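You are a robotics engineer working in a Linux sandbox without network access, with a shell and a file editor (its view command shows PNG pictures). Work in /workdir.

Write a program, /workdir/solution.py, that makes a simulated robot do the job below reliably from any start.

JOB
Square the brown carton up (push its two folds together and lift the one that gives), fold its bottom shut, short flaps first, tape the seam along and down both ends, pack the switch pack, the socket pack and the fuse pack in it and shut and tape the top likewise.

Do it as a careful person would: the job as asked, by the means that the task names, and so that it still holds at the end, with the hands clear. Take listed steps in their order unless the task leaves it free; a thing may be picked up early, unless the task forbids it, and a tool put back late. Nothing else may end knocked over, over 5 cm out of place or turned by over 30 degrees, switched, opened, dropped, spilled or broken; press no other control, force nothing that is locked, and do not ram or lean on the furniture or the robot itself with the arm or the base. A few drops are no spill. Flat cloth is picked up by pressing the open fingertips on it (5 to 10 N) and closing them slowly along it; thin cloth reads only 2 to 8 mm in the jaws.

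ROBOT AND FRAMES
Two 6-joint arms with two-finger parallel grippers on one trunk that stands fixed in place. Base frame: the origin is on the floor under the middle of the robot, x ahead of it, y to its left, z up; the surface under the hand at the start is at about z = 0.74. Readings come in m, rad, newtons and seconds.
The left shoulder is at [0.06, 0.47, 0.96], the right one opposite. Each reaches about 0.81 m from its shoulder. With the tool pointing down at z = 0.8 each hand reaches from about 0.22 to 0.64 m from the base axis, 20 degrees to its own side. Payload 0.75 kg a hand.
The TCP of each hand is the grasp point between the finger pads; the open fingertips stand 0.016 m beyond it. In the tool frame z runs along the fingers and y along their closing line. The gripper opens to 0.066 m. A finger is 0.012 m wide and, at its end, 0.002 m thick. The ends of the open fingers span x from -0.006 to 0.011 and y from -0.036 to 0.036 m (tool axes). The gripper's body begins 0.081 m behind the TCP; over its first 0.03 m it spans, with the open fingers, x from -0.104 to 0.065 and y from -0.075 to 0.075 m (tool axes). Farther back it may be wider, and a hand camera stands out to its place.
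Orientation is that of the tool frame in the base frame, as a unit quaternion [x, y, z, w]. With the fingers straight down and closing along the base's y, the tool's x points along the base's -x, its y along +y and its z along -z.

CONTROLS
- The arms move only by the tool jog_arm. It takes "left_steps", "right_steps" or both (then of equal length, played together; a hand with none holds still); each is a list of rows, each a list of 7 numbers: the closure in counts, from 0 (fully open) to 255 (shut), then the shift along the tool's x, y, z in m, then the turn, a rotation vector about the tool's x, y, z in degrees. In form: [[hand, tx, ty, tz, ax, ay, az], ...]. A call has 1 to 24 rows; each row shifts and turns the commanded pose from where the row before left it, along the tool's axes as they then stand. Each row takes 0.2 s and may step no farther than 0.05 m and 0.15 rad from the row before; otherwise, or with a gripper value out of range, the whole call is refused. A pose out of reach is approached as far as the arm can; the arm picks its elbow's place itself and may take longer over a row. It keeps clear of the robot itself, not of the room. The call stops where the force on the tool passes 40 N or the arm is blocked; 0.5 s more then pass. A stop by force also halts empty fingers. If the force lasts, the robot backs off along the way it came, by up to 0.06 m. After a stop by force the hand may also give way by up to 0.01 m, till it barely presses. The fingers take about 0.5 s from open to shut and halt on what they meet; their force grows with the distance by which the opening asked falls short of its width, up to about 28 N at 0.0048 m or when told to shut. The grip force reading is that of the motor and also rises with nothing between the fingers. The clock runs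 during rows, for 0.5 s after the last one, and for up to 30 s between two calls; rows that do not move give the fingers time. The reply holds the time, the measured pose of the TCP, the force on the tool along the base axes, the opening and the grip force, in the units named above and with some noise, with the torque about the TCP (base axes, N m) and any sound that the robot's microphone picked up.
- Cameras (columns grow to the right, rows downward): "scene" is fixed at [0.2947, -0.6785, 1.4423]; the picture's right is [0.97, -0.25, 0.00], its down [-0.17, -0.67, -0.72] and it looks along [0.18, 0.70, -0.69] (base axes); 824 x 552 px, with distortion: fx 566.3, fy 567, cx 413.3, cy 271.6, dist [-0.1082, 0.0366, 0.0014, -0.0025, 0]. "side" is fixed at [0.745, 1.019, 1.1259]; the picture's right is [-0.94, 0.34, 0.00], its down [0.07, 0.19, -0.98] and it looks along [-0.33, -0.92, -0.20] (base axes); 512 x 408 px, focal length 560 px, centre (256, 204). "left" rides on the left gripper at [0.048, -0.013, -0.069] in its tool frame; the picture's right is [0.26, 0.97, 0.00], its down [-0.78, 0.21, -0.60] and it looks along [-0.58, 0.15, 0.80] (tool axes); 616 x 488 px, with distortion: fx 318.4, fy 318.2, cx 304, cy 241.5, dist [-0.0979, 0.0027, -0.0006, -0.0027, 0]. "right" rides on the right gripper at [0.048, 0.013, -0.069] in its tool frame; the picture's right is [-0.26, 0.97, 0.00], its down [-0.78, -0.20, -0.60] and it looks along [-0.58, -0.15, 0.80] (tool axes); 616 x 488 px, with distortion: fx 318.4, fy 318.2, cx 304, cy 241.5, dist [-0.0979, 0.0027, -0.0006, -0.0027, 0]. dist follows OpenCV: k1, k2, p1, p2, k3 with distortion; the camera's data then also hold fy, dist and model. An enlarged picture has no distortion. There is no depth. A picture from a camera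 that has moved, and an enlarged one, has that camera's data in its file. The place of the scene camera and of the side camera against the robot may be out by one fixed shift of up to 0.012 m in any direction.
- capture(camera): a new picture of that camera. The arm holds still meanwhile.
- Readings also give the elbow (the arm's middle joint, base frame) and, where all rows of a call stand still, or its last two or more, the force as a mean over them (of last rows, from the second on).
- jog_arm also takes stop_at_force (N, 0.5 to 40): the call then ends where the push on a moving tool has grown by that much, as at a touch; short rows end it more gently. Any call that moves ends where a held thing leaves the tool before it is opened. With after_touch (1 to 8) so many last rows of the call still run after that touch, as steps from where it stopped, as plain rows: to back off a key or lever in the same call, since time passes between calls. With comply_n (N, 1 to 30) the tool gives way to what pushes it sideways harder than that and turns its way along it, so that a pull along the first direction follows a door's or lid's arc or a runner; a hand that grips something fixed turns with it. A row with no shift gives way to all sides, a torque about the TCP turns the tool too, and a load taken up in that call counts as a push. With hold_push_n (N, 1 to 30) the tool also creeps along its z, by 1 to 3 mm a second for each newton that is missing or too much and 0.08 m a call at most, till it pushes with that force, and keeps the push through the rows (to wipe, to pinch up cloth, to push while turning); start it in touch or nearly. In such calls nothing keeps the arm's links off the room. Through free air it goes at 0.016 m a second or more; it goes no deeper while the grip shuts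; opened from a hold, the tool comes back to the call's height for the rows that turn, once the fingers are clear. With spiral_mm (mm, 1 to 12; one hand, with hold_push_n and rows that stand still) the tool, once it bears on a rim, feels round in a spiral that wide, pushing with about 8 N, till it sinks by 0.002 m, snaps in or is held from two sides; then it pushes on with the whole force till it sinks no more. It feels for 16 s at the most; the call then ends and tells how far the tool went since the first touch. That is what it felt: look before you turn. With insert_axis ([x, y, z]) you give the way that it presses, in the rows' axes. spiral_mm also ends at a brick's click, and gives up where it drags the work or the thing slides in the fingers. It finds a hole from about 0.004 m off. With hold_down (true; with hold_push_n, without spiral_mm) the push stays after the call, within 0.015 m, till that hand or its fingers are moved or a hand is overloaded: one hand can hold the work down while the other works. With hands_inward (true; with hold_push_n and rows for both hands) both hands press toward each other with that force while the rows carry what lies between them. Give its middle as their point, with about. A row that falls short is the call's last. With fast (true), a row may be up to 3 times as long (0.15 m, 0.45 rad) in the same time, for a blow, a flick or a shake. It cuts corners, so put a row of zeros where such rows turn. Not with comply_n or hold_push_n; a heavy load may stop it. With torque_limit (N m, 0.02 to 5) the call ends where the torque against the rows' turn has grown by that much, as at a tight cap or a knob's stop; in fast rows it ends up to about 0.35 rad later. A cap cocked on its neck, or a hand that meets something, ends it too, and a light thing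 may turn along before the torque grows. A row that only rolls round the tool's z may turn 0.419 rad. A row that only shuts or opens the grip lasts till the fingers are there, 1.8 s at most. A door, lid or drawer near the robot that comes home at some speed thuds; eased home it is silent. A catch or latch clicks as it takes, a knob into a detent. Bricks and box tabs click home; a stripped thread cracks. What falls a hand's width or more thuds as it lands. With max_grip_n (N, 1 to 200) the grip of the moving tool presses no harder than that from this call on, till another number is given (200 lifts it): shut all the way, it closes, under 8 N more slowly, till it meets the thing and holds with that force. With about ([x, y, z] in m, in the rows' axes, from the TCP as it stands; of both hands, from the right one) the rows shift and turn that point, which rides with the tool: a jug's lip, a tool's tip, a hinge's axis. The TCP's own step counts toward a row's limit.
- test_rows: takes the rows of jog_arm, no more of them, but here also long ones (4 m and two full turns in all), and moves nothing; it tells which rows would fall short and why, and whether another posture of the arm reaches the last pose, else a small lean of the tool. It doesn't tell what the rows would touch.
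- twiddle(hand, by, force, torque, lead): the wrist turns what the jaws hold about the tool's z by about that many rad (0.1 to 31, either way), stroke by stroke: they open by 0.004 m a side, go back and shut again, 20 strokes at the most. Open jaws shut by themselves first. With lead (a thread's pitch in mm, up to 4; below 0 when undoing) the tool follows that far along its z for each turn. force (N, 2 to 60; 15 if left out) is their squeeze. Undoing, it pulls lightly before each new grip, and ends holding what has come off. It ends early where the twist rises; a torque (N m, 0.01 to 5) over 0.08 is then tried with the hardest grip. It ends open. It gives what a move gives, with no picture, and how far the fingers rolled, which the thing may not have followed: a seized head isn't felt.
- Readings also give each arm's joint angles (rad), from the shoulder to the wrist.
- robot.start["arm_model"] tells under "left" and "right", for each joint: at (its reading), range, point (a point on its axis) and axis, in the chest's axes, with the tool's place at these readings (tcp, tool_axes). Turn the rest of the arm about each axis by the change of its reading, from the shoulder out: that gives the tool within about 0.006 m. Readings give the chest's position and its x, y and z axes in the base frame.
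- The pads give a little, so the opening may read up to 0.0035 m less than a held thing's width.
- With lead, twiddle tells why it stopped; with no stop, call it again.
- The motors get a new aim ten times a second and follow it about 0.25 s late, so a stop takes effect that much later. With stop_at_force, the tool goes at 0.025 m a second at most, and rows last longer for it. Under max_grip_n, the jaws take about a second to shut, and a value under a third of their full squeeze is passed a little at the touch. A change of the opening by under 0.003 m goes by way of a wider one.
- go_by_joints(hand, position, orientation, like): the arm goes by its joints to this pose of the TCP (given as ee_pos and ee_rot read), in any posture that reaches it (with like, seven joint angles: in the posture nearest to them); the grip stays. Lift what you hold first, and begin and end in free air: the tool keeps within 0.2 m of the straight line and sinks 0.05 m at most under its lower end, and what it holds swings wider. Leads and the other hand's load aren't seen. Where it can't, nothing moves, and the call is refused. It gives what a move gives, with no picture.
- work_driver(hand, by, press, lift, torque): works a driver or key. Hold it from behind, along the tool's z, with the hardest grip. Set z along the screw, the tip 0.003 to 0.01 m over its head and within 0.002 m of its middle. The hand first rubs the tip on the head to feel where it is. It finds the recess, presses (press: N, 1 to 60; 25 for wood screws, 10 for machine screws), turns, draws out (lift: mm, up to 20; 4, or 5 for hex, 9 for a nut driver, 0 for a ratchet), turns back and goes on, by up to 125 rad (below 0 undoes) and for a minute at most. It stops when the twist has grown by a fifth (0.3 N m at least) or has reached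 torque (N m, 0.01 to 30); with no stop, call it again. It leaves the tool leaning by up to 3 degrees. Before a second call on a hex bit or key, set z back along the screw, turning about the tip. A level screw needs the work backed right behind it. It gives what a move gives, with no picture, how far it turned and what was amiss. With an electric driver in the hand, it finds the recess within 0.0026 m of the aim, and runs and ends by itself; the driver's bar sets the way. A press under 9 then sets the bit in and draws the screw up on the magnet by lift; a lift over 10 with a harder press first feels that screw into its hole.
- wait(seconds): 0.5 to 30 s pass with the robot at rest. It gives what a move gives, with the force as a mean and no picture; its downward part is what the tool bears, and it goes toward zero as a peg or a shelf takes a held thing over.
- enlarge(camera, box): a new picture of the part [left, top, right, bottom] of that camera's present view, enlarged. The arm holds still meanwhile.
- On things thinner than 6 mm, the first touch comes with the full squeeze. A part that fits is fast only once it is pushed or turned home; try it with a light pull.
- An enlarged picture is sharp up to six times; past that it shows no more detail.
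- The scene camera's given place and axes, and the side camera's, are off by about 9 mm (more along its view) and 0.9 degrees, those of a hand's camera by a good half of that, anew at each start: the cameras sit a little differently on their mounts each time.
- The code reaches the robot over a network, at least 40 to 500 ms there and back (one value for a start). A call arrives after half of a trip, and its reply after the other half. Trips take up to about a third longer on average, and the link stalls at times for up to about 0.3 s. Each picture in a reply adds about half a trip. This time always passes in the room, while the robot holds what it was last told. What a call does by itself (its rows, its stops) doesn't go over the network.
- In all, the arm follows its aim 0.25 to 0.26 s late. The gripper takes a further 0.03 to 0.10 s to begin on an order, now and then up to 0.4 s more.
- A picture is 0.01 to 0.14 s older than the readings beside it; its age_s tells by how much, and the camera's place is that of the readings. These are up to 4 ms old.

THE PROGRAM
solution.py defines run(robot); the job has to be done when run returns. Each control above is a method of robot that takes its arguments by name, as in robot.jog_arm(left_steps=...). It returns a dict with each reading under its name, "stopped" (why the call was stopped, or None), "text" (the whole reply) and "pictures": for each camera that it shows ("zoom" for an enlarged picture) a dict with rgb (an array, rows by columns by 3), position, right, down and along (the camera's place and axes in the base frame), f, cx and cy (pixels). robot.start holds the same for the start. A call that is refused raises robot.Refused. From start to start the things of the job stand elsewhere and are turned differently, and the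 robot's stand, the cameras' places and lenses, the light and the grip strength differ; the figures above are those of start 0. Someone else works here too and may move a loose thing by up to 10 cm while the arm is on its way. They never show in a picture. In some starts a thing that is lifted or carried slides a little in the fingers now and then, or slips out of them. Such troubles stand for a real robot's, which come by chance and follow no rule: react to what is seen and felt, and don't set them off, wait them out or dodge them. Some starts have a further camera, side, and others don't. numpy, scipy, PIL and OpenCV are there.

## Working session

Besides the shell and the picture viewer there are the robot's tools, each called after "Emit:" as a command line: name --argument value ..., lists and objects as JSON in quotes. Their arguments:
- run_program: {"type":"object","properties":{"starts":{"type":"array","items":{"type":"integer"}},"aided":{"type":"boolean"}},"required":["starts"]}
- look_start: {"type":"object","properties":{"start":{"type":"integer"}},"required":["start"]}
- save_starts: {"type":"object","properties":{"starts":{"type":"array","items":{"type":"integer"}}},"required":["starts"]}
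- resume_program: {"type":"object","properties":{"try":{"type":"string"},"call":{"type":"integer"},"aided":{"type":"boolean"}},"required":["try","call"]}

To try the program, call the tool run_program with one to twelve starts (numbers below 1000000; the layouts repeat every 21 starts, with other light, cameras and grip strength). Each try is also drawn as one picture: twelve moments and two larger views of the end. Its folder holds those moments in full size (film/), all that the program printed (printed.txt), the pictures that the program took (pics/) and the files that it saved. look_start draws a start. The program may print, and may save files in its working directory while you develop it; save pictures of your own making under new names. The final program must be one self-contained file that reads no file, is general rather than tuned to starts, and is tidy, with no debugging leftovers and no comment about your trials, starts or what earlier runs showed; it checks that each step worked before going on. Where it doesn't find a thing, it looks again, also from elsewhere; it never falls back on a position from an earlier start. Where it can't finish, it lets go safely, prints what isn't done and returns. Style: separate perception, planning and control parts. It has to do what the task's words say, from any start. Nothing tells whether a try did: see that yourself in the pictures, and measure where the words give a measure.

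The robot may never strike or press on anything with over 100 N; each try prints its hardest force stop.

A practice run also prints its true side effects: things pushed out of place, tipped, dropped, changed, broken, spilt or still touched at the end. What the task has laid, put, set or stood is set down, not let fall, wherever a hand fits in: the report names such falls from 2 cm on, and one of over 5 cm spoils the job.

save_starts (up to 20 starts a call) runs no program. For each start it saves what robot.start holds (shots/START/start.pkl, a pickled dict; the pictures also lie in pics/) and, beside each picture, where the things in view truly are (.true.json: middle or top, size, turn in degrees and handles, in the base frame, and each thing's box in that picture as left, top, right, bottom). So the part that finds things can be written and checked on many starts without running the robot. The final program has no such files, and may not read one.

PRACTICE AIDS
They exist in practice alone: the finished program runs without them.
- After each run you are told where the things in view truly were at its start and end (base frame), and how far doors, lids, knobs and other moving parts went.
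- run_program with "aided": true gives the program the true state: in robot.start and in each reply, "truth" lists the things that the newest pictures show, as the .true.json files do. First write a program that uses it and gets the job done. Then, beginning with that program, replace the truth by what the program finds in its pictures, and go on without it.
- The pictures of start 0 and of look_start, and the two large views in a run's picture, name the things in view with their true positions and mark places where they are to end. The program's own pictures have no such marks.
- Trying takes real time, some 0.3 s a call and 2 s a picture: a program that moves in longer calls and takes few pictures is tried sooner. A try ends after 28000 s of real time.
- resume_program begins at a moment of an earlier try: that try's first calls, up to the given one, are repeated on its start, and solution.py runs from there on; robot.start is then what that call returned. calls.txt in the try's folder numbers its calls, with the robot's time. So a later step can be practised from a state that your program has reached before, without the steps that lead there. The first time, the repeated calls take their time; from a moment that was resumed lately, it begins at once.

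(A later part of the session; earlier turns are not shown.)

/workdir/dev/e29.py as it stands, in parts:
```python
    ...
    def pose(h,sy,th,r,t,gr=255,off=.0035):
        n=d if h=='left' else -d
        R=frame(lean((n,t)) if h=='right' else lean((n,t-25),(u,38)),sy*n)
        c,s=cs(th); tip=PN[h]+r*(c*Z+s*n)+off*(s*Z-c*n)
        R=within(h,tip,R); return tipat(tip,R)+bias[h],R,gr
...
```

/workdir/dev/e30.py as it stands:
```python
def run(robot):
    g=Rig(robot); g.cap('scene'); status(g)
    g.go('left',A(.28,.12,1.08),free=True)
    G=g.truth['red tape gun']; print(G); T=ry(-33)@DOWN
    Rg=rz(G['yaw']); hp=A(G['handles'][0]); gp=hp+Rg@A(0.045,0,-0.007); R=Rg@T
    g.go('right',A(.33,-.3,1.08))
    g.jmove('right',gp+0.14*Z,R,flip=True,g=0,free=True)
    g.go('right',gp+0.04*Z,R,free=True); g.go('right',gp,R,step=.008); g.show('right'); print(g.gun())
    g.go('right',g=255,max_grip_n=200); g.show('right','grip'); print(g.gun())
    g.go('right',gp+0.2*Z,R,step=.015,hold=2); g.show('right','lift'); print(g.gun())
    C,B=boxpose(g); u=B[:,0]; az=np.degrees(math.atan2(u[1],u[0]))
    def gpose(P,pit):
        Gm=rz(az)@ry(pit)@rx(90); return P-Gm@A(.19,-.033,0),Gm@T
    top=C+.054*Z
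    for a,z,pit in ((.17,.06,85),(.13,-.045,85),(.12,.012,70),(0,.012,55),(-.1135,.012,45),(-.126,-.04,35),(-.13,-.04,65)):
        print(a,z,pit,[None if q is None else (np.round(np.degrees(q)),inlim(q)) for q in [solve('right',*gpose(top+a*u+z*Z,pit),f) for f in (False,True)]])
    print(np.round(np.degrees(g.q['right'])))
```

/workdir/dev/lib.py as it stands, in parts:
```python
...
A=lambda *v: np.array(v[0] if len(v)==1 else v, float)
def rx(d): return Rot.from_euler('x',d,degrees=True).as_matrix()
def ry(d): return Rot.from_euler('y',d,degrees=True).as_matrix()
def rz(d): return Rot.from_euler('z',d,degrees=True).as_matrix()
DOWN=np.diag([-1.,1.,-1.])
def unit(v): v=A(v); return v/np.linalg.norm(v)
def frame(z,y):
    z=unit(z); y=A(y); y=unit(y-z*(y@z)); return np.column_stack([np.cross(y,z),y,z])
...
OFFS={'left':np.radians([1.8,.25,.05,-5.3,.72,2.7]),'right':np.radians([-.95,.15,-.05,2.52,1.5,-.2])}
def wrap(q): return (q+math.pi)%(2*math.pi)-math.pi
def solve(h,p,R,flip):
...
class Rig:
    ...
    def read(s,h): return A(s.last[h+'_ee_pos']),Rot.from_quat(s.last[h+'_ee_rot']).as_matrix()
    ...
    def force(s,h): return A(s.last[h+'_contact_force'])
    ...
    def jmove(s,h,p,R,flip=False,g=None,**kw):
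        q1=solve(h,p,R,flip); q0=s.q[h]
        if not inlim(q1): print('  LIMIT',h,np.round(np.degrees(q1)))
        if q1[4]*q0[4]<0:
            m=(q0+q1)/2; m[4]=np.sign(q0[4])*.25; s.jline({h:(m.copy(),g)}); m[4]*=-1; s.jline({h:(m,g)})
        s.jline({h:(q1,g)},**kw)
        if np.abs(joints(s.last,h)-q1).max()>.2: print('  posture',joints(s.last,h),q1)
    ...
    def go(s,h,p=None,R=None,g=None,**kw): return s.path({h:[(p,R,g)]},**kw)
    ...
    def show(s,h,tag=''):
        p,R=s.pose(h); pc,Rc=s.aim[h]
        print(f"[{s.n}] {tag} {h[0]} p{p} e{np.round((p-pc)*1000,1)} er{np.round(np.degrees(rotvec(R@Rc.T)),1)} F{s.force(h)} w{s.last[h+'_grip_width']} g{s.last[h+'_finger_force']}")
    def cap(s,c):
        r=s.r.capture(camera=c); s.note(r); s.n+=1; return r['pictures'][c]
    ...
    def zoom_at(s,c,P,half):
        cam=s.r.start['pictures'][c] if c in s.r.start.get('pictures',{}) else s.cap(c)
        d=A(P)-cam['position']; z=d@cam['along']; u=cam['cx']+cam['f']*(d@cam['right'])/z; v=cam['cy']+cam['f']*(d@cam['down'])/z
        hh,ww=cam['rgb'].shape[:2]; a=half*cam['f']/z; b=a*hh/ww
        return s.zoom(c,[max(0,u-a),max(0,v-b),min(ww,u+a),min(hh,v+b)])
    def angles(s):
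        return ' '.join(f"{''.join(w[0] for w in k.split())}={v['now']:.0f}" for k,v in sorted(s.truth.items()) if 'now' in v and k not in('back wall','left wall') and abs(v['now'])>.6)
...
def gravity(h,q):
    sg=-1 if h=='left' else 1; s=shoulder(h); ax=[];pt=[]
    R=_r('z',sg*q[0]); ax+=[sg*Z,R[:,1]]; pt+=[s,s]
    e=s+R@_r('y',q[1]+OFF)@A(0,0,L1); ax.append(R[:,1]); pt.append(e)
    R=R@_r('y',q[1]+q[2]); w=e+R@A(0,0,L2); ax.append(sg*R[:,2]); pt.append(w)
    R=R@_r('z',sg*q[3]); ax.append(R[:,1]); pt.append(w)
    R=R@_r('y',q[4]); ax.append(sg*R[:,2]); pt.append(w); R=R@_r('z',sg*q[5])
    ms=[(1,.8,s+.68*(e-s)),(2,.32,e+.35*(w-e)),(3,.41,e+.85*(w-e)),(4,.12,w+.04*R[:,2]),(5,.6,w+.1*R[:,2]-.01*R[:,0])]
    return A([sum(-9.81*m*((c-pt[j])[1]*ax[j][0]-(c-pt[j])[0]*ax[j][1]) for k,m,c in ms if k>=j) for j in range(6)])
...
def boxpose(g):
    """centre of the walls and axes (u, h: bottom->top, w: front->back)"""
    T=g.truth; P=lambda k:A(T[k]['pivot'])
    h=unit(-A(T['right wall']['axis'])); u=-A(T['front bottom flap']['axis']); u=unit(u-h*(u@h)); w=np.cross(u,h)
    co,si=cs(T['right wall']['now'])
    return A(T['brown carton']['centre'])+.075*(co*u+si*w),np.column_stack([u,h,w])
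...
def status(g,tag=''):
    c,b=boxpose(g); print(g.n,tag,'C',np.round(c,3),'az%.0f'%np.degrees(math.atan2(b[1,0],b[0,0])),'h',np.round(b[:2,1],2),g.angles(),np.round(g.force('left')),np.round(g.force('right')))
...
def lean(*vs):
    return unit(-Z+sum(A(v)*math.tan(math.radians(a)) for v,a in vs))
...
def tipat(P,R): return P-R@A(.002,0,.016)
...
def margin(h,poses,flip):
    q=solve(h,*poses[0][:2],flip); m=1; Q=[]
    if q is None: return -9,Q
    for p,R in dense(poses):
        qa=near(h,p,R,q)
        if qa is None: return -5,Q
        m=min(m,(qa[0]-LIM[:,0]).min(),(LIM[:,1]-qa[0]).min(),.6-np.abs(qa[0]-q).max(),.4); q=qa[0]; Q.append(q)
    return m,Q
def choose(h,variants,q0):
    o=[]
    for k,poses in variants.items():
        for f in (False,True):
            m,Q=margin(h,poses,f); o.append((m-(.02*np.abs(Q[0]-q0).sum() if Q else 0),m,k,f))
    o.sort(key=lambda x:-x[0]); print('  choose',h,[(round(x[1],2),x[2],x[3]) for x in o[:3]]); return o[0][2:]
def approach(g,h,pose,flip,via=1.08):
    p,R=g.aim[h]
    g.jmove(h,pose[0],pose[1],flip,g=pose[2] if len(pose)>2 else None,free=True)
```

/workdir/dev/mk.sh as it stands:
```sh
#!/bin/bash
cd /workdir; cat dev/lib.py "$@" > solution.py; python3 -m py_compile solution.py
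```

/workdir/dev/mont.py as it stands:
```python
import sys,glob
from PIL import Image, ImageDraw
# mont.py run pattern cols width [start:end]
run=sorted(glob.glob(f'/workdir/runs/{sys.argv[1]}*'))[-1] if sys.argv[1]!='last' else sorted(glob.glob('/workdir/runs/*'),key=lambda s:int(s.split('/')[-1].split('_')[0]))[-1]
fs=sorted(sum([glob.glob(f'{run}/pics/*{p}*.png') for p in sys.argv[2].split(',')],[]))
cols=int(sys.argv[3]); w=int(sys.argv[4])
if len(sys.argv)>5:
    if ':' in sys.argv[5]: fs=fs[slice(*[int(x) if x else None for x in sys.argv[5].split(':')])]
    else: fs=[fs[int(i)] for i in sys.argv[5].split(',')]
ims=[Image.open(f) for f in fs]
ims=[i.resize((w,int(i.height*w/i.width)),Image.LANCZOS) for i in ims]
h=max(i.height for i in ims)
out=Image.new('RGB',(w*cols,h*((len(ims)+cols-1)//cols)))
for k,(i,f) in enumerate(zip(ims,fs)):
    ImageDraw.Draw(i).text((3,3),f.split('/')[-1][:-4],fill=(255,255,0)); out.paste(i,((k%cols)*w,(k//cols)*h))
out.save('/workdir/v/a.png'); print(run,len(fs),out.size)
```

Emit:
resume_program --try "045_start19" --call 116 --aided true

```text
start 19: the program crashed; ended at 250 s after 3 calls; force stops 0; side effects: none; picture: runs/046_start19/film.png
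truly, at the start (base frame, m): brown carton middle [0.363, -0.089, 0.742], turned -87.0 degrees; switch pack middle [0.452, 0.159, 0.757], turned -175.0 degrees; brown carton inside top [0.318, -0.091, 0.818], turned -87.0 degrees; socket pack middle [0.61, 0.132, 0.759], turned 118.0 degrees; fuse pack middle [0.63, -0.096, 0.757], turned 72.0 degrees; brown carton back wall middle [0.371, -0.238, 0.751], turned to 178.0 degrees (shut 90.0, open 0.0); brown carton right wall middle [0.373, -0.274, 0.744], turned to 2.0 degrees (shut 90.0, open 0.0); brown carton back bottom flap middle [0.282, -0.243, 0.751], turned to 0.0 degrees (shut 90.0, open 0.0); brown carton back top flap middle [0.46, -0.234, 0.751], turned to 0.0 degrees (shut 90.0, open 0.0); brown carton right bottom flap middle [0.288, -0.278, 0.744], turned to -0.0 degrees (shut 90.0, open 0.0); brown carton right top flap middle [0.458, -0.269, 0.744], turned to -0.0 degrees (shut 90.0, open 0.0); brown carton left wall middle [0.361, -0.054, 0.748], turned to 2.0 degrees (shut 90.0, open 0.0); brown carton front bottom flap middle [0.274, -0.094, 0.742], turned to 0.0 degrees (shut 90.0, open 0.0); brown carton front top flap middle [0.452, -0.084, 0.742], turned to 0.0 degrees (shut 90.0, open 0.0); brown carton left bottom flap middle [0.276, -0.058, 0.748], turned to 0.0 degrees (shut 90.0, open 0.0); brown carton left top flap middle [0.446, -0.049, 0.748], turned to 0.0 degrees (shut 90.0, open 0.0)
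truly, at the end (base frame, m): brown carton middle [0.351, -0.156, 0.866], turned -41.0 degrees; switch pack middle [0.452, 0.159, 0.757], turned -175.0 degrees; brown carton inside top [0.402, -0.098, 0.911], turned -41.0 degrees; socket pack middle [0.61, 0.132, 0.759], turned 118.0 degrees; fuse pack middle [0.63, -0.096, 0.757], turned 72.0 degrees; brown carton front bottom flap middle [0.371, -0.133, 0.94], turned to 52.5 degrees (shut 90.0, open 0.0); brown carton back bottom flap middle [0.429, -0.06, 0.94], turned to 52.7 degrees (shut 90.0, open 0.0); brown carton right bottom flap middle [0.455, -0.146, 0.914], turned to 88.5 degrees (shut 90.0, open 0.0); brown carton left bottom flap middle [0.346, -0.047, 0.914], turned to 88.5 degrees (shut 90.0, open 0.0); brown carton left wall middle [0.316, -0.023, 0.866], turned to 91.7 degrees (shut 90.0, open 0.0); brown carton right wall middle [0.484, -0.171, 0.866], turned to 91.7 degrees (shut 90.0, open 0.0); brown carton back wall middle [0.449, -0.038, 0.866], turned to 88.3 degrees (shut 90.0, open 0.0); brown carton front top flap middle [0.351, -0.156, 0.778], turned to 0.7 degrees (shut 90.0, open 0.0); brown carton left top flap middle [0.317, -0.023, 0.782], turned to 1.1 degrees (shut 90.0, open 0.0); brown carton right top flap middle [0.485, -0.171, 0.782], turned to -1.2 degrees (shut 90.0, open 0.0); brown carton back top flap middle [0.449, -0.038, 0.778], turned to -0.4 degrees (shut 90.0, open 0.0)
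truly, parts that move: brown carton back wall turns from 90 (shut) to 0 (open) degrees: 178 at the start, 87.7 to 178 on the way, 88.3 at the end; brown carton right wall turns from 90 (shut) to 0 (open) degrees: 2 at the start, 2 to 92.3 on the way, 91.7 at the end; brown carton back bottom flap turns from 90 (shut) to 0 (open) degrees: 0 at the start, 0 to 90.3 on the way, 52.7 at the end; brown carton back top flap turns from 90 (shut) to 0 (open) degrees: 0 at the start, -2.4 to 12.4 on the way, -0.4 at the end; brown carton right bottom flap turns from 90 (shut) to 0 (open) degrees: -0 at the start, -0 to 90 on the way, 88.5 at the end; brown carton right top flap turns from 90 (shut) to 0 (open) degrees: -0 at the start, -1.2 to -0 on the way, -1.2 at the end; brown carton left wall turns from 90 (shut) to 0 (open) degrees: 2 at the start, 2 to 92.3 on the way, 91.7 at the end; brown carton front bottom flap turns from 90 (shut) to 0 (open) degrees: 0 at the start, 0 to 90.3 on the way, 52.5 at the end
1  C [ 0.399 -0.098  0.866] az-41 h [-0. -0.] bbf=53 fbf=52 ftf=1 lbf=88 ltf=1 rbf=88 rtf=-1 rw=92 [-8. 11. -4.] [ 0.  0. -4.]
  settle left [ 4. -1. -1.] [ 0. -0. -0.]
Traceback (most recent call last):
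  File "solution.py", line 246, in run
    G=g.truth['red tape gun']; print(G); T=ry(-33)@DOWN
      ~~~~~~~^^^^^^^^^^^^^^^^
KeyError: 'red tape gun'
```

```bash
cd /workdir; python3 - <<'E'
s=open('dev/e30.py').read()
s=s.replace("    G=g.truth['red tape gun']","    g.go('right',A(.3,-.3,1.1)); g.jmove('right',A(.42,-.38,1.0),DOWN); g.cap('right'); g.cap('scene')\n    G=g.truth['red tape gun']").replace("    g.go('right',A(.33,-.3,1.08))\n","")
open('dev/e30.py','w').write(s)
E
dev/mk.sh dev/e30.py
```

```text
(no output)
```

Emit:
resume_program --try "045_start19" --call 116 --aided true

```text
start 19: the program ran to its end; ended at 277 s after 15 calls; force stops 0; side effects: pk gun is still touched; picture: runs/047_start19/film.png
truly, at the start (base frame, m): brown carton middle [0.363, -0.089, 0.742], turned -87.0 degrees; switch pack middle [0.452, 0.159, 0.757], turned -175.0 degrees; brown carton inside top [0.318, -0.091, 0.818], turned -87.0 degrees; socket pack middle [0.61, 0.132, 0.759], turned 118.0 degrees; fuse pack middle [0.63, -0.096, 0.757], turned 72.0 degrees; brown carton back wall middle [0.371, -0.238, 0.751], turned to 178.0 degrees (shut 90.0, open 0.0); brown carton right wall middle [0.373, -0.274, 0.744], turned to 2.0 degrees (shut 90.0, open 0.0); brown carton back bottom flap middle [0.282, -0.243, 0.751], turned to 0.0 degrees (shut 90.0, open 0.0); brown carton back top flap middle [0.46, -0.234, 0.751], turned to 0.0 degrees (shut 90.0, open 0.0); brown carton right bottom flap middle [0.288, -0.278, 0.744], turned to -0.0 degrees (shut 90.0, open 0.0); brown carton right top flap middle [0.458, -0.269, 0.744], turned to -0.0 degrees (shut 90.0, open 0.0); brown carton left wall middle [0.361, -0.054, 0.748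], turned to 2.0 degrees (shut 90.0, open 0.0); brown carton front bottom flap middle [0.274, -0.094, 0.742], turned to 0.0 degrees (shut 90.0, open 0.0); brown carton front top flap middle [0.452, -0.084, 0.742], turned to 0.0 degrees (shut 90.0, open 0.0); brown carton left bottom flap middle [0.276, -0.058, 0.748], turned to 0.0 degrees (shut 90.0, open 0.0); brown carton left top flap middle [0.446, -0.049, 0.748], turned to 0.0 degrees (shut 90.0, open 0.0)
truly, at the end (base frame, m): brown carton middle [0.351, -0.156, 0.866], turned -41.0 degrees; switch pack middle [0.452, 0.159, 0.757], turned -175.0 degrees; brown carton inside top [0.402, -0.098, 0.911], turned -41.0 degrees; socket pack middle [0.61, 0.132, 0.759], turned 118.0 degrees; fuse pack middle [0.63, -0.096, 0.757], turned 72.0 degrees; red tape gun middle [0.576, -0.409, 0.952], turned 1.0 degrees; brown carton left bottom flap middle [0.346, -0.047, 0.914], turned to 88.5 degrees (shut 90.0, open 0.0); brown carton left wall middle [0.316, -0.023, 0.866], turned to 91.7 degrees (shut 90.0, open 0.0); brown carton back bottom flap middle [0.429, -0.06, 0.94], turned to 52.7 degrees (shut 90.0, open 0.0); brown carton right wall middle [0.484, -0.171, 0.866], turned to 91.7 degrees (shut 90.0, open 0.0); brown carton right bottom flap middle [0.455, -0.146, 0.914], turned to 88.5 degrees (shut 90.0, open 0.0); brown carton front bottom flap middle [0.371, -0.133, 0.94], turned to 52.5 degrees (shut 90.0, open 0.0); brown carton back wall middle [0.449, -0.038, 0.866], turned to 88.3 degrees (shut 90.0, open 0.0); brown carton right top flap middle [0.485, -0.171, 0.782], turned to -1.2 degrees (shut 90.0, open 0.0); brown carton left top flap middle [0.317, -0.023, 0.782], turned to 1.1 degrees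 (shut 90.0, open 0.0); brown carton front top flap middle [0.351, -0.156, 0.778], turned to 0.7 degrees (shut 90.0, open 0.0)
truly, parts that move: brown carton back wall turns from 90 (shut) to 0 (open) degrees: 178 at the start, 88.3 to 178 on the way, 88.3 at the end; brown carton right wall turns from 90 (shut) to 0 (open) degrees: 2 at the start, 2 to 91.7 on the way, 91.7 at the end; brown carton back bottom flap turns from 90 (shut) to 0 (open) degrees: 0 at the start, 0 to 52.7 on the way, 52.7 at the end; brown carton back top flap turns from 90 (shut) to 0 (open) degrees: 0 at the start, -0.4 to 0 on the way, -0.4 at the end; brown carton right bottom flap turns from 90 (shut) to 0 (open) degrees: -0 at the start, -0 to 88.5 on the way, 88.5 at the end; brown carton right top flap turns from 90 (shut) to 0 (open) degrees: -0 at the start, -1.2 to -0 on the way, -1.2 at the end; brown carton left wall turns from 90 (shut) to 0 (open) degrees: 2 at the start, 2 to 91.7 on the way, 91.7 at the end; brown carton front bottom flap turns from 90 (shut) to 0 (open) degrees: 0 at the start, 0 to 52.5 on the way, 52.5 at the end
1  C [ 0.399 -0.098  0.866] az-41 h [-0. -0.] bbf=53 fbf=52 ftf=1 lbf=88 ltf=1 rbf=88 rtf=-1 rw=92 [-8. 11. -4.] [ 0.  0. -4.]
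  settle left [ 3. -1. -2.] [ 1. -1.  0.]
{'name': 'red tape gun', 'centre': [0.581, -0.407, 0.769], 'size': [0.307, 0.125, 0.058], 'yaw': 1.0, 'tilt': 0, 'foot_top_z': [0.74, 0.798], 'handles': [[0.488, -0.426, 0.769]]}
  settle right [-1.  1.  5.] [ 1. -1. -1.]
[13]  r p[ 0.5365 -0.4272  0.7633] e[ 3.5 -1.9  1.3] er[ 0.2 -0.3 -0.9] F[-3.1 -0.1  3.9] w0.066 g0.1
gun c[0.581, -0.407, 0.769] h[[0.488, -0.426, 0.769]] yaw1.0 tilt0
[14] grip r p[ 0.5374 -0.4267  0.7632] e[ 4.4 -1.5  1.2] er[-0.3 -0.5  0. ] F[-5.7 -0.3  4.2] w0.0219 g32.8
gun c[0.581, -0.409, 0.769] h[[0.488, -0.429, 0.769]] yaw2.0 tilt0
[15] lift r p[ 0.5298 -0.4265  0.9512] e[ -3.2  -1.3 -10.8] er[-0.1  1.4  0.2] F[  0.    0.5 -10.9] w0.0219 g33.3
gun c[0.576, -0.409, 0.952] h[[0.483, -0.428, 0.962]] yaw1.0 tilt6
0.17 0.06 85 [(array([ 21.,   5.,  80.,  28.,  44., 137.]), True), (array([  21.,    5.,   80., -152.,  -47.,  -43.]), True)]
0.13 -0.045 85 [(array([ 26.,   3., 102.,  41.,  24., 123.]), True), (array([  26.,    3.,  102., -139.,  -27.,  -57.]), True)]
0.12 0.012 70 [(array([ 40.,  -3., 101.,  -9.,  22., 164.]), True), (array([ 40.,  -3., 101., 171., -25., -16.]), True)]
0 0.012 55 [(array([  72.,    1.,  101.,  -66.,   41., -141.]), True), (array([ 72.,   1., 101., 114., -44.,  39.]), True)]
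-0.1135 0.012 45 [(array([  91.,   18.,   83.,  -73.,   62., -138.]), True), (array([ 91.,  18.,  83., 107., -65.,  42.]), True)]
-0.126 -0.04 35 [(array([  95.,   30.,   82.,  -81.,   67., -132.]), True), (array([ 95.,  30.,  82.,  99., -70.,  48.]), True)]
-0.13 -0.04 65 [(array([  83.,   10.,   96.,  -66.,   45., -125.]), True), (array([ 83.,  10.,  96., 114., -48.,  55.]), True)]
[   8.    6.  108.  172.  -35. -170.]
```

```bash
cd /workdir; cat > dev/s1.py <<'E'
exec(open('/workdir/dev/lib.py').read())
for h in H: OFFS[h]*=0
def path(cx,cy,az,top,T,pl):
    u=rz(az)@A(1,0,0); P=A(cx,cy,top); o=[]
    for a,z,pit in ((.16,.03,85),(.135,-.045,85),(.126,0,85),(.11,.012,70),(0,.012,55),(-.1135,.012,45),(-.126,-.04,pl),(-.13,-.04,65),(-.16,-.02,65)):
        Gm=rz(az)@ry(pit)@rx(90); o.append((P+a*u+z*Z-Gm@A(.19,-.033,0),Gm@T))
    return o
for name,T in (('unfl33',ry(-33)@DOWN),('fl33',ry(-33)@DOWN@rz(180)),('fl52',ry(-52)@DOWN@rz(180))):
  for az in (-30,-45,-55,-65):
    row=[]
    for cx,cy in ((.36,-.09),(.41,-.09),(.36,-.13),(.41,-.13),(.38,-.17)):
        m=[max(margin('right',path(cx,cy,az,top,T,38),f)[0] for f in (False,True)) for top in (.919,.847)]
        row.append('%5.2f/%5.2f'%tuple(m))
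    print(name,az,row)
E
python3 dev/s1.py
```

```text
unfl33 -30 ['-5.39/-1.76', '-5.41/-1.75', '-5.38/-1.70', '-5.38/-1.67', '-2.20/-1.34']
unfl33 -45 ['-5.37/-1.88', '-5.40/-2.02', '-5.36/-1.88', '-5.37/-1.86', '-5.35/-1.85']
unfl33 -55 ['-5.57/-2.34', '-5.39/-1.98', '-5.34/-1.79', '-5.37/-2.00', '-5.33/-1.78']
unfl33 -65 ['-5.00/-5.00', '-5.00/-5.00', ' 0.10/ 0.03', '-0.03/-0.22', '-5.56/-0.94']
fl33 -30 [' 0.31/-0.19', ' 0.31/-0.19', ' 0.26/-0.28', ' 0.25/-0.38', ' 0.21/-0.61']
fl33 -45 [' 0.28/-0.10', ' 0.31/ 0.04', ' 0.26/-0.11', ' 0.29/-0.12', ' 0.27/-0.16']
fl33 -55 [' 0.30/-0.57', ' 0.30/ 0.00', ' 0.26/-0.44', ' 0.29/-0.08', ' 0.25/-0.19']
fl33 -65 ['-5.00/-5.00', '-5.00/-5.00', ' 0.28/ 0.03', ' 0.26/-0.22', ' 0.28/-0.94']
fl52 -30 [' 0.40/ 0.40', ' 0.40/ 0.40', ' 0.40/ 0.39', ' 0.40/ 0.40', ' 0.40/ 0.39']
fl52 -45 [' 0.38/ 0.34', ' 0.39/ 0.35', ' 0.40/ 0.38', ' 0.40/ 0.40', ' 0.40/ 0.37']
fl52 -55 ['-5.00/-5.00', '-5.00/-5.00', ' 0.23/ 0.24', ' 0.22/ 0.24', ' 0.40/ 0.38']
fl52 -65 ['-5.00/-5.00', '-5.00/-5.00', '-5.00/-5.00', '-5.00/-5.00', '-5.00/ 0.13']
```

```bash
cd /workdir
cat > dev/e31.py <<'E'
def gunframe(g):
    t=g.truth['red tape gun']; c=A(t['centre']); d=unit(c-A(t['handles'][0])); p,R=g.pose('right')
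    gy=-R[:,1]; gz=unit(np.cross(d,gy)); G=np.column_stack([d,np.cross(gz,d),gz])@rz(-11.5)
    ro=c+G@A(.141,-.05,0)
    print('  gun t_eff %.0f'%np.degrees(math.atan2(R[:,2]@G[:,0],-R[:,2]@G[:,2])),'tool-y in G',np.round(G.T@R[:,1],2),'roller in G',np.round(G.T@(ro-p),3),'w',g.last['right_grip_width'],g.force('right'))
    return ro,G
def run(robot):
    g=Rig(robot); g.cap('scene'); status(g)
    g.go('left',A(.28,.12,1.08),free=True)
    g.go('right',A(.3,-.3,1.1)); g.jmove('right',A(.42,-.38,1.0),DOWN); g.cap('right')
    G=g.truth['red tape gun']; T=ry(-46)@DOWN@rz(180)
    Rg=rz(G['yaw']); hp=A(G['handles'][0]); gp=hp+Rg@A(0.045,0,-0.005); R=Rg@T
    sy,f=choose('right',{1:[(gp+.14*Z,R),(gp,R)]},g.q['right'])
    g.jmove('right',gp+0.14*Z,R,flip=f,g=0,free=True); print(np.round(np.degrees(g.q['right'])))
    g.go('right',gp+0.04*Z,R,free=True); g.go('right',gp,R,step=.008); g.show('right'); gunframe(g)
    g.zoom_at('scene',gp,.2)
    g.go('right',g=255,max_grip_n=200); gunframe(g)
    g.go('right',gp+0.2*Z,R,step=.015,hold=2); g.show('right','lift'); gunframe(g)
    g.zoom_at('scene',gp+.2*Z,.2)
    C,B=boxpose(g); u=B[:,0]; az=np.degrees(math.atan2(u[1],u[0]))
    def gpose(P,pit):
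        Gm=rz(az)@ry(pit)@rx(90); return P-Gm@A(.19,-.033,0),Gm@T
    top=C+.054*Z
    K=[gpose(top+a*u+z*Z,pit) for a,z,pit in ((.18,.04,85),(.13,-.045,85),(.12,.012,70),(0,.012,55),(-.1135,.012,45),(-.126,-.04,35),(-.13,-.04,65))]
    sy,f=choose('right',{1:K},g.q['right'])
    g.jmove('right',*K[0],f); print(np.round(np.degrees(g.q['right']))); g.show('right'); g.cap('side'); ro,G=gunframe(g)
    g.zoom_at('side',ro+.08*Z,.22); g.zoom_at('side',ro,.07); g.cap('right')
E
dev/mk.sh dev/e31.py
```

```text
(no output)
```

Emit:
resume_program --try "045_start19" --call 116 --aided true

```text
start 19: the program ran to its end; ended at 292 s after 27 calls; force stops 0; side effects: pk gun is still touched; picture: runs/048_start19/film.png
truly, at the start (base frame, m): brown carton middle [0.363, -0.089, 0.742], turned -87.0 degrees; switch pack middle [0.452, 0.159, 0.757], turned -175.0 degrees; brown carton inside top [0.318, -0.091, 0.818], turned -87.0 degrees; socket pack middle [0.61, 0.132, 0.759], turned 118.0 degrees; fuse pack middle [0.63, -0.096, 0.757], turned 72.0 degrees; brown carton back wall middle [0.371, -0.238, 0.751], turned to 178.0 degrees (shut 90.0, open 0.0); brown carton right wall middle [0.373, -0.274, 0.744], turned to 2.0 degrees (shut 90.0, open 0.0); brown carton back bottom flap middle [0.282, -0.243, 0.751], turned to 0.0 degrees (shut 90.0, open 0.0); brown carton back top flap middle [0.46, -0.234, 0.751], turned to 0.0 degrees (shut 90.0, open 0.0); brown carton right bottom flap middle [0.288, -0.278, 0.744], turned to -0.0 degrees (shut 90.0, open 0.0); brown carton right top flap middle [0.458, -0.269, 0.744], turned to -0.0 degrees (shut 90.0, open 0.0); brown carton left wall middle [0.361, -0.054, 0.748], turned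 to 2.0 degrees (shut 90.0, open 0.0); brown carton front bottom flap middle [0.274, -0.094, 0.742], turned to 0.0 degrees (shut 90.0, open 0.0); brown carton front top flap middle [0.452, -0.084, 0.742], turned to 0.0 degrees (shut 90.0, open 0.0); brown carton left bottom flap middle [0.276, -0.058, 0.748], turned to 0.0 degrees (shut 90.0, open 0.0); brown carton left top flap middle [0.446, -0.049, 0.748], turned to 0.0 degrees (shut 90.0, open 0.0)
truly, at the end (base frame, m): brown carton middle [0.351, -0.156, 0.866], turned -41.0 degrees; switch pack middle [0.452, 0.159, 0.757], turned -175.0 degrees; brown carton inside top [0.402, -0.098, 0.911], turned -41.0 degrees; socket pack middle [0.61, 0.132, 0.759], turned 118.0 degrees; fuse pack middle [0.63, -0.096, 0.757], turned 72.0 degrees; red tape gun middle [0.57, -0.241, 1.103], turned -45.0 degrees; brown carton left bottom flap middle [0.346, -0.047, 0.914], turned to 88.5 degrees (shut 90.0, open 0.0); brown carton left wall middle [0.316, -0.023, 0.866], turned to 91.7 degrees (shut 90.0, open 0.0); brown carton right bottom flap middle [0.455, -0.146, 0.914], turned to 88.5 degrees (shut 90.0, open 0.0); brown carton back bottom flap middle [0.429, -0.06, 0.94], turned to 52.7 degrees (shut 90.0, open 0.0); brown carton front bottom flap middle [0.371, -0.133, 0.94], turned to 52.5 degrees (shut 90.0, open 0.0); brown carton right wall middle [0.484, -0.171, 0.866], turned to 91.7 degrees (shut 90.0, open 0.0); brown carton back wall middle [0.449, -0.038, 0.866], turned to 88.3 degrees (shut 90.0, open 0.0); brown carton left top flap middle [0.317, -0.023, 0.782], turned to 1.1 degrees (shut 90.0, open 0.0); brown carton right top flap middle [0.485, -0.171, 0.782], turned to -1.2 degrees (shut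 90.0, open 0.0); brown carton back top flap middle [0.449, -0.038, 0.778], turned to -0.4 degrees (shut 90.0, open 0.0)
truly, parts that move: brown carton back wall turns from 90 (shut) to 0 (open) degrees: 178 at the start, 88.3 to 178 on the way, 88.3 at the end; brown carton right wall turns from 90 (shut) to 0 (open) degrees: 2 at the start, 2 to 91.7 on the way, 91.7 at the end; brown carton back bottom flap turns from 90 (shut) to 0 (open) degrees: 0 at the start, 0 to 52.7 on the way, 52.7 at the end; brown carton back top flap turns from 90 (shut) to 0 (open) degrees: 0 at the start, -0.4 to 0 on the way, -0.4 at the end; brown carton right bottom flap turns from 90 (shut) to 0 (open) degrees: -0 at the start, -0 to 88.5 on the way, 88.5 at the end; brown carton right top flap turns from 90 (shut) to 0 (open) degrees: -0 at the start, -1.2 to -0 on the way, -1.2 at the end; brown carton left wall turns from 90 (shut) to 0 (open) degrees: 2 at the start, 2 to 91.7 on the way, 91.7 at the end; brown carton front bottom flap turns from 90 (shut) to 0 (open) degrees: 0 at the start, 0 to 52.5 on the way, 52.5 at the end
1  C [ 0.399 -0.098  0.866] az-41 h [-0. -0.] bbf=53 fbf=52 ftf=1 lbf=88 ltf=1 rbf=88 rtf=-1 rw=92 [-8. 11. -4.] [ 0.  0. -4.]
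  settle left [ 4. -1. -1.] [ 0.  0. -0.]
  choose right [(np.float64(-0.43), 1, True), (np.float64(-0.43), 1, False)]
  settle right [-1. -1.  5.] [-0. -1. -2.]
[  8.  10. 123. 108.  -6.  74.]
  UNREACH right [ 0.533  -0.4252  0.764 ] [  8.  33. 124.   9. -25. 174.] [  8.  31. 124.  10. -23. 173.]
[12]  r p[ 0.5335 -0.4272  0.7719] e[ 0.5 -2.  -0.1] er[-0.1 -0.1 -0.3] F[-5.2  0.3  4.6] w0.066 g0.1
  gun t_eff 46 tool-y in G [ 0.01 -1.    0.  ] roller in G [ 0.188 -0.03  -0.003] w 0.066 [-5.2  0.3  4.6]
  gun t_eff 46 tool-y in G [ 0. -1.  0.] roller in G [ 0.188 -0.032 -0.003] w 0.0218 [-3.9  0.5  2.6]
[16] lift r p[ 0.5301 -0.4274  0.9531] e[ -2.9  -2.2 -10.9] er[-0.1  1.4 -0.2] F[  1.7  -0.5 -11.6] w0.0218 g33.1
  gun t_eff 46 tool-y in G [ 0.01 -1.   -0.  ] roller in G [ 0.188 -0.033 -0.003] w 0.0218 [  1.7  -0.5 -11.6]
  choose right [(0.4, 1, False), (np.float64(-5.55), 1, True)]
[ 22.  11.  69.  16.  58. -33.]
[21]  r p[ 0.5482 -0.2296  1.1422] e[  2.   -1.7 -10. ] er[-0.3  1.3 -0.3] F[-10.8  -5.  -10.8] w0.0218 g32.8
  gun t_eff 47 tool-y in G [ 0.02 -1.    0.  ] roller in G [ 0.181 -0.028 -0.006] w 0.0218 [-10.8  -5.  -10.8]
```

```bash
cd /workdir; python3 dev/mont.py last zoom,right 3 560 -5:
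```

```text
/workdir/runs/048_start19 5 (1680, 892)
```

View /workdir/v/a.png

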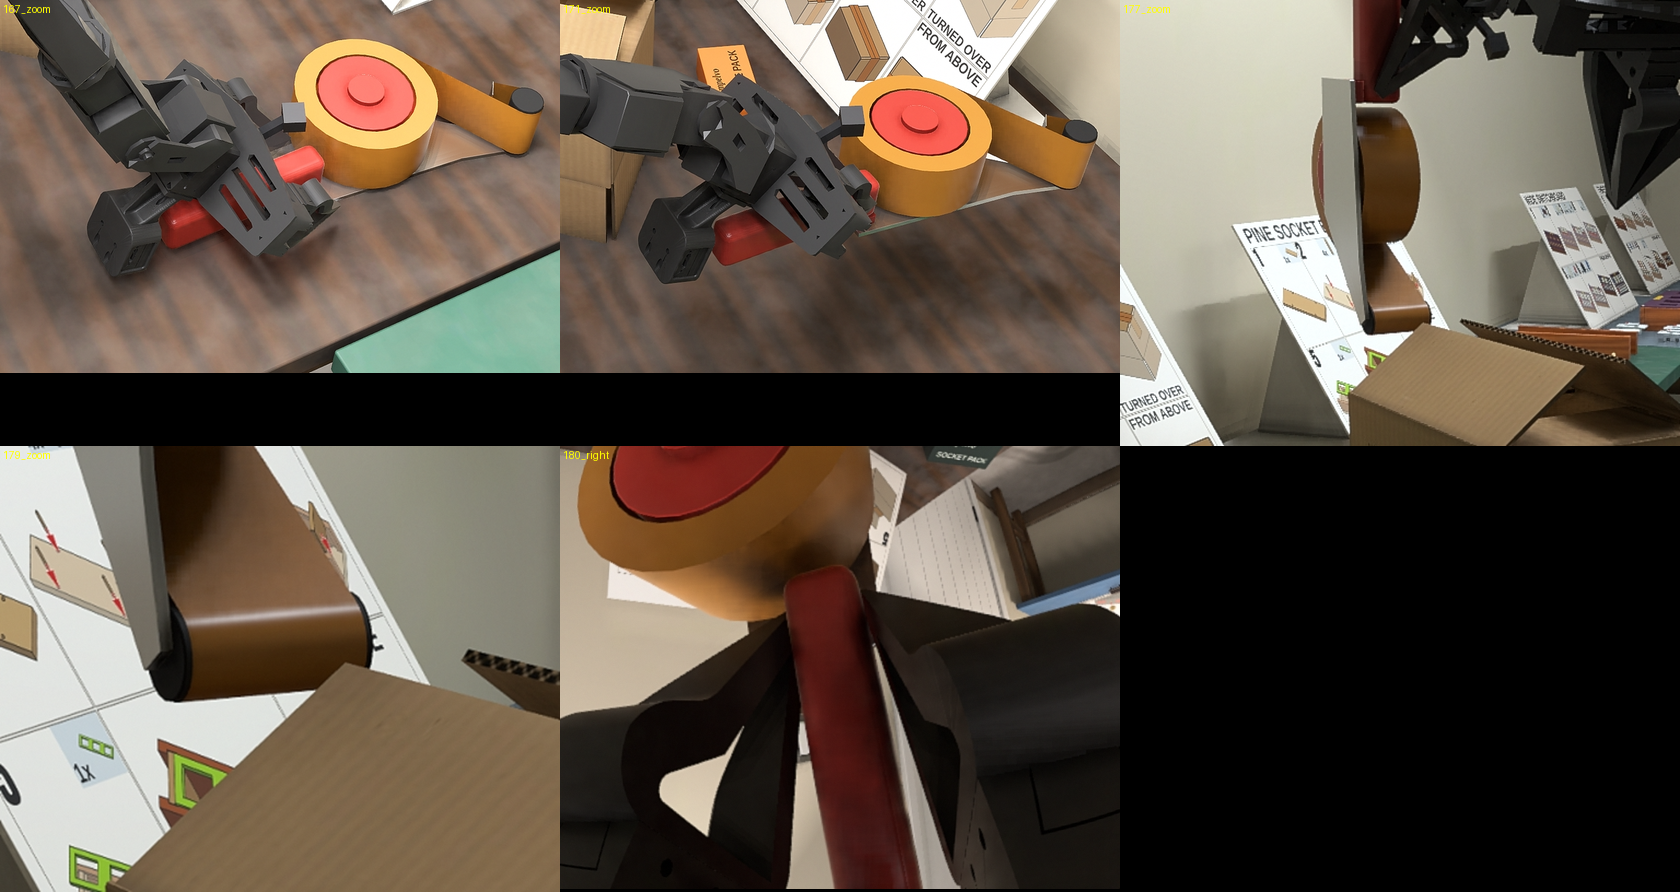

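```bash
cd /workdir
python3 - <<'E'
s=open('dev/lib.py').read()
s=s.replace("(5,.6,w+.1*R[:,2]-.01*R[:,0])]","(5,.6,w+.1*R[:,2]-.01*R[:,0]),(5,LOAD[h][0],w+R@LOAD[h][1])]")
s=s.replace("def wrap(q)","LOAD={h:(0,np.zeros(3)) for h in H}\ndef wrap(q)")
s+='''
TG=ry(-46)@DOWN@rz(180); ROLLER=A(.188,-.033,-.003)
def gunframe(g):
    t=g.truth['red tape gun']; c=A(t['centre']); d=unit(c-A(t['handles'][0])); p,R=g.pose('right')
    gy=-R[:,1]; gz=unit(np.cross(d,gy)); G=np.column_stack([d,np.cross(gz,d),gz])@rz(-11.5)
    ro=c+G@A(.141,-.05,0)
    return ro,G,'t%.0f ty%.0f'%(np.degrees(math.atan2(R[:,2]@G[:,0],-R[:,2]@G[:,2])),np.degrees(G[:,0]@R[:,1]))
'''
open('dev/lib.py','w').write(s)
E
cat > dev/e32.py <<'E'
def run(robot):
    LOAD['right']=(.55,A(0,0,.2)+TG.T@A(.075,0,0))
    g=Rig(robot); g.cap('side'); g.cap('scene'); status(g)
    C,B=boxpose(g); u=B[:,0]; w=np.cross(Z,u); az=np.degrees(math.atan2(u[1],u[0])); top=C+.053*Z
    def gpose(a,z,pit):
        Gm=rz(az)@ry(pit)@rx(90); return top+a*u+z*Z-Gm@ROLLER,Gm@TG
    def st(tag):
        ro,G,tx=gunframe(g); c,b=boxpose(g); d=ro-c-.053*Z
        print(g.n,tag,'ro',np.round(1000*A(d@u,d@w,d[2])),tx,'C',np.round(1000*A((c-C)@u,(c-C)@w)),g.angles(),np.round(g.force('left')),np.round(g.force('right')),[k for k in g.truth if 'tape' in k and 'gun' not in k])
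    def gun(*ks,**kw): g.path({'right':[gpose(*k) for k in ks]},**kw); st(ks[-1])
    def lp(sy,a,z):
        R=frame(lean((u,42)),sy*w); return tipat(top+a*u+z*Z,R),R,0
    sy,f=choose('left',{sy:[lp(sy,-.06,.08),lp(sy,-.06,-.02)] for sy in(1,-1)},g.q['left'])
    approach(g,'left',lp(sy,-.06,.08),f); g.go('left',*lp(sy,-.06,-.014),step=.012); st('hold')
    gun((.16,.03,85),free=True); gun((.14,-.04,85),free=True)
    gun((.126,-.04,85),step=.004); gun((.116,-.04,85),step=.004); g.zoom_at('side',top+.11*u,.1)
    gun((.116,-.02,85),step=.005); gun((.116,-.002,85),step=.005); gun((.112,.005,80),(.10,.004,70),step=.004); g.zoom_at('scene',top+.11*u,.1)
    gun((.07,.002,62),step=.008); gun((.02,.002,55),step=.008); g.zoom_at('scene',top+.05*u,.16); g.zoom_at('side',top+.05*u,.16)
    print(g.last['text'][-300:])
E
dev/mk.sh dev/e32.py; tail -8 runs/048_start19/calls.txt
```

```text
136 284.6 s jog_arm
137 288.7 s jog_arm
138 289.0 s capture
139 289.5 s capture
140 289.9 s enlarge
141 290.4 s capture
142 290.9 s enlarge
143 291.4 s capture
```

Emit:
resume_program --try "048_start19" --call 137 --aided true

```text
start 19: the program ran to its end; ended at 318 s after 23 calls; force stops 0; side effects: pk carton back bottom is still touched; pk carton front bottom is still touched; pk gun is still touched; picture: runs/049_start19/film.png
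truly, at the start (base frame, m): brown carton middle [0.363, -0.089, 0.742], turned -87.0 degrees; switch pack middle [0.452, 0.159, 0.757], turned -175.0 degrees; brown carton inside top [0.318, -0.091, 0.818], turned -87.0 degrees; socket pack middle [0.61, 0.132, 0.759], turned 118.0 degrees; fuse pack middle [0.63, -0.096, 0.757], turned 72.0 degrees; brown carton back wall middle [0.371, -0.238, 0.751], turned to 178.0 degrees (shut 90.0, open 0.0); brown carton right wall middle [0.373, -0.274, 0.744], turned to 2.0 degrees (shut 90.0, open 0.0); brown carton back bottom flap middle [0.282, -0.243, 0.751], turned to 0.0 degrees (shut 90.0, open 0.0); brown carton back top flap middle [0.46, -0.234, 0.751], turned to 0.0 degrees (shut 90.0, open 0.0); brown carton right bottom flap middle [0.288, -0.278, 0.744], turned to -0.0 degrees (shut 90.0, open 0.0); brown carton right top flap middle [0.458, -0.269, 0.744], turned to -0.0 degrees (shut 90.0, open 0.0); brown carton left wall middle [0.361, -0.054, 0.748], turned to 2.0 degrees (shut 90.0, open 0.0); brown carton front bottom flap middle [0.274, -0.094, 0.742], turned to 0.0 degrees (shut 90.0, open 0.0); brown carton front top flap middle [0.452, -0.084, 0.742], turned to 0.0 degrees (shut 90.0, open 0.0); brown carton left bottom flap middle [0.276, -0.058, 0.748], turned to 0.0 degrees (shut 90.0, open 0.0); brown carton left top flap middle [0.446, -0.049, 0.748], turned to 0.0 degrees (shut 90.0, open 0.0)
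truly, at the end (base frame, m): brown carton middle [0.351, -0.156, 0.866], turned -41.0 degrees; switch pack middle [0.452, 0.159, 0.757], turned -175.0 degrees; brown carton inside top [0.402, -0.098, 0.911], turned -41.0 degrees; socket pack middle [0.61, 0.132, 0.759], turned 118.0 degrees; fuse pack middle [0.63, -0.096, 0.757], turned 72.0 degrees; brown carton left bottom flap middle [0.346, -0.048, 0.913], turned to 90.0 degrees (shut 90.0, open 0.0); brown carton front bottom flap middle [0.376, -0.127, 0.917], turned to 90.3 degrees (shut 90.0, open 0.0); red tape gun middle [0.407, -0.104, 1.078], turned -45.0 degrees; brown carton back bottom flap middle [0.425, -0.067, 0.917], turned to 90.3 degrees (shut 90.0, open 0.0); brown carton left wall middle [0.317, -0.023, 0.866], turned to 91.1 degrees (shut 90.0, open 0.0); brown carton back wall middle [0.45, -0.039, 0.866], turned to 88.9 degrees (shut 90.0, open 0.0); brown carton right bottom flap middle [0.456, -0.147, 0.913], turned to 90.0 degrees (shut 90.0, open 0.0); brown carton left top flap middle [0.317, -0.024, 0.781], turned to 1.1 degrees (shut 90.0, open 0.0); brown carton front top flap middle [0.351, -0.156, 0.778], turned to 0.6 degrees (shut 90.0, open 0.0); brown carton right wall middle [0.485, -0.171, 0.866], turned to 91.1 degrees (shut 90.0, open 0.0); brown carton back top flap middle [0.45, -0.039, 0.778], turned to -0.0 degrees (shut 90.0, open 0.0)
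truly, parts that move: brown carton back wall turns from 90 (shut) to 0 (open) degrees: 178 at the start, 88.3 to 178 on the way, 88.9 at the end; brown carton right wall turns from 90 (shut) to 0 (open) degrees: 2 at the start, 2 to 91.7 on the way, 91.1 at the end; brown carton back bottom flap turns from 90 (shut) to 0 (open) degrees: 0 at the start, 0 to 90.3 on the way, 90.3 at the end; brown carton back top flap turns from 90 (shut) to 0 (open) degrees: 0 at the start, -0.4 to 0 on the way, -0 at the end; brown carton right bottom flap turns from 90 (shut) to 0 (open) degrees: -0 at the start, -0 to 90 on the way, 90 at the end; brown carton right top flap turns from 90 (shut) to 0 (open) degrees: -0 at the start, -1.2 to -0 on the way, -1.2 at the end; brown carton left wall turns from 90 (shut) to 0 (open) degrees: 2 at the start, 2 to 91.7 on the way, 91.1 at the end; brown carton front bottom flap turns from 90 (shut) to 0 (open) degrees: 0 at the start, 0 to 90.3 on the way, 90.3 at the end
2  C [ 0.399 -0.098  0.866] az-41 h [-0. -0.] bbf=53 fbf=52 lbf=88 ltf=1 rbf=88 rtf=-1 rw=92 [ 2. -2.  1.] [-8. -3. -8.]
  choose left [(0.4, 1, False), (0.4, -1, False), (np.float64(0.25), -1, True)]
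  settle left [ 0. -0.  2.] [ 0. -0. -1.]
5 hold ro [179.   2.  37.] t45 ty2 C [1. 0.] bbf=90 fbf=90 ftf=1 lbf=90 ltf=1 rbf=90 rtf=-1 rw=91 [-2.  1. 14.] [-7. -3. -7.] []
  settle right [ 1.  5. -4.] [ 2.  2. -2.]
7 (0.16, 0.03, 85) ro [160.   3.  30.] t45 ty1 C [1. 0.] bbf=90 fbf=90 ftf=1 lbf=90 ltf=1 rbf=90 rtf=-1 rw=91 [-2.  3. 13.] [12.  5.  1.] []
8 (0.14, -0.04, 85) ro [140.   1. -40.] t45 ty1 C [1. 0.] bbf=90 fbf=90 ftf=1 lbf=90 ltf=1 rbf=90 rtf=-1 rw=91 [-0.  2. 14.] [11.  6. -2.] []
9 (0.126, -0.04, 85) ro [124.  -0. -39.] t45 ty2 C [1. 0.] bbf=90 fbf=90 ftf=1 lbf=90 ltf=1 rbf=90 rtf=-1 rw=91 [-1.  3. 14.] [12.  5. -1.] []
10 (0.116, -0.04, 85) ro [125.  -0. -39.] t45 ty1 C [1. 0.] bbf=90 fbf=90 ftf=1 lbf=90 ltf=1 rbf=90 rtf=-1 rw=91 [-2.  3. 14.] [12.  6. -2.] []
13 (0.116, -0.02, 85) ro [125.   1. -22.] t45 ty1 C [1. 0.] bbf=90 fbf=90 ftf=1 lbf=90 ltf=1 rbf=90 rtf=-1 rw=91 [-2.  2. 14.] [  3.  -0. -10.] []
14 (0.116, -0.002, 85) ro [123.  -1.  -1.] t45 ty1 C [1. 0.] bbf=90 fbf=90 ftf=1 lbf=90 ltf=1 rbf=90 rtf=-1 rw=91 [-2.  3. 14.] [ 3. -0. -8.] []
15 (0.1, 0.004, 70) ro [109.   3.  11.] t45 ty1 C [1. 0.] bbf=90 fbf=90 ftf=1 lbf=90 ltf=1 rbf=90 rtf=-1 rw=91 [-2.  2. 13.] [8. 5. 3.] []
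18 (0.07, 0.002, 62) ro [77.  5. 12.] t45 ty0 C [1. 0.] bbf=90 fbf=90 ftf=1 lbf=90 ltf=1 rbf=90 rtf=-1 rw=91 [-1.  2. 12.] [ 1. -2.  3.] []
19 (0.02, 0.002, 55) ro [48. -0. 15.] t45 ty1 C [1. 0.] bbf=90 fbf=90 ftf=1 lbf=90 ltf=1 rbf=90 rtf=-1 rw=91 [-4.  7. 12.] [  2. -16.  -0.] []
4, 0.0, 1.602, -0.946, 0.932, 0.459]
right_elbow: [0.091, -0.3907, 1.2566]
right joints allow a turn about the tool's z of: [2.443, -3.491]
chest position: [-0.0002, 0.0001, 0.9599]
chest axes: [[1.0, 0.0, 0.0002], [0.0, 1.0, 0.0], [-0.0002, 0.0, 1.0]]
heard: rip
stops so far: 4, the hardest at 40 N
```

```bash
cd /workdir; python3 dev/mont.py last zoom 2 700 -4:
```

```text
/workdir/runs/049_start19 4 (1400, 1114)
```

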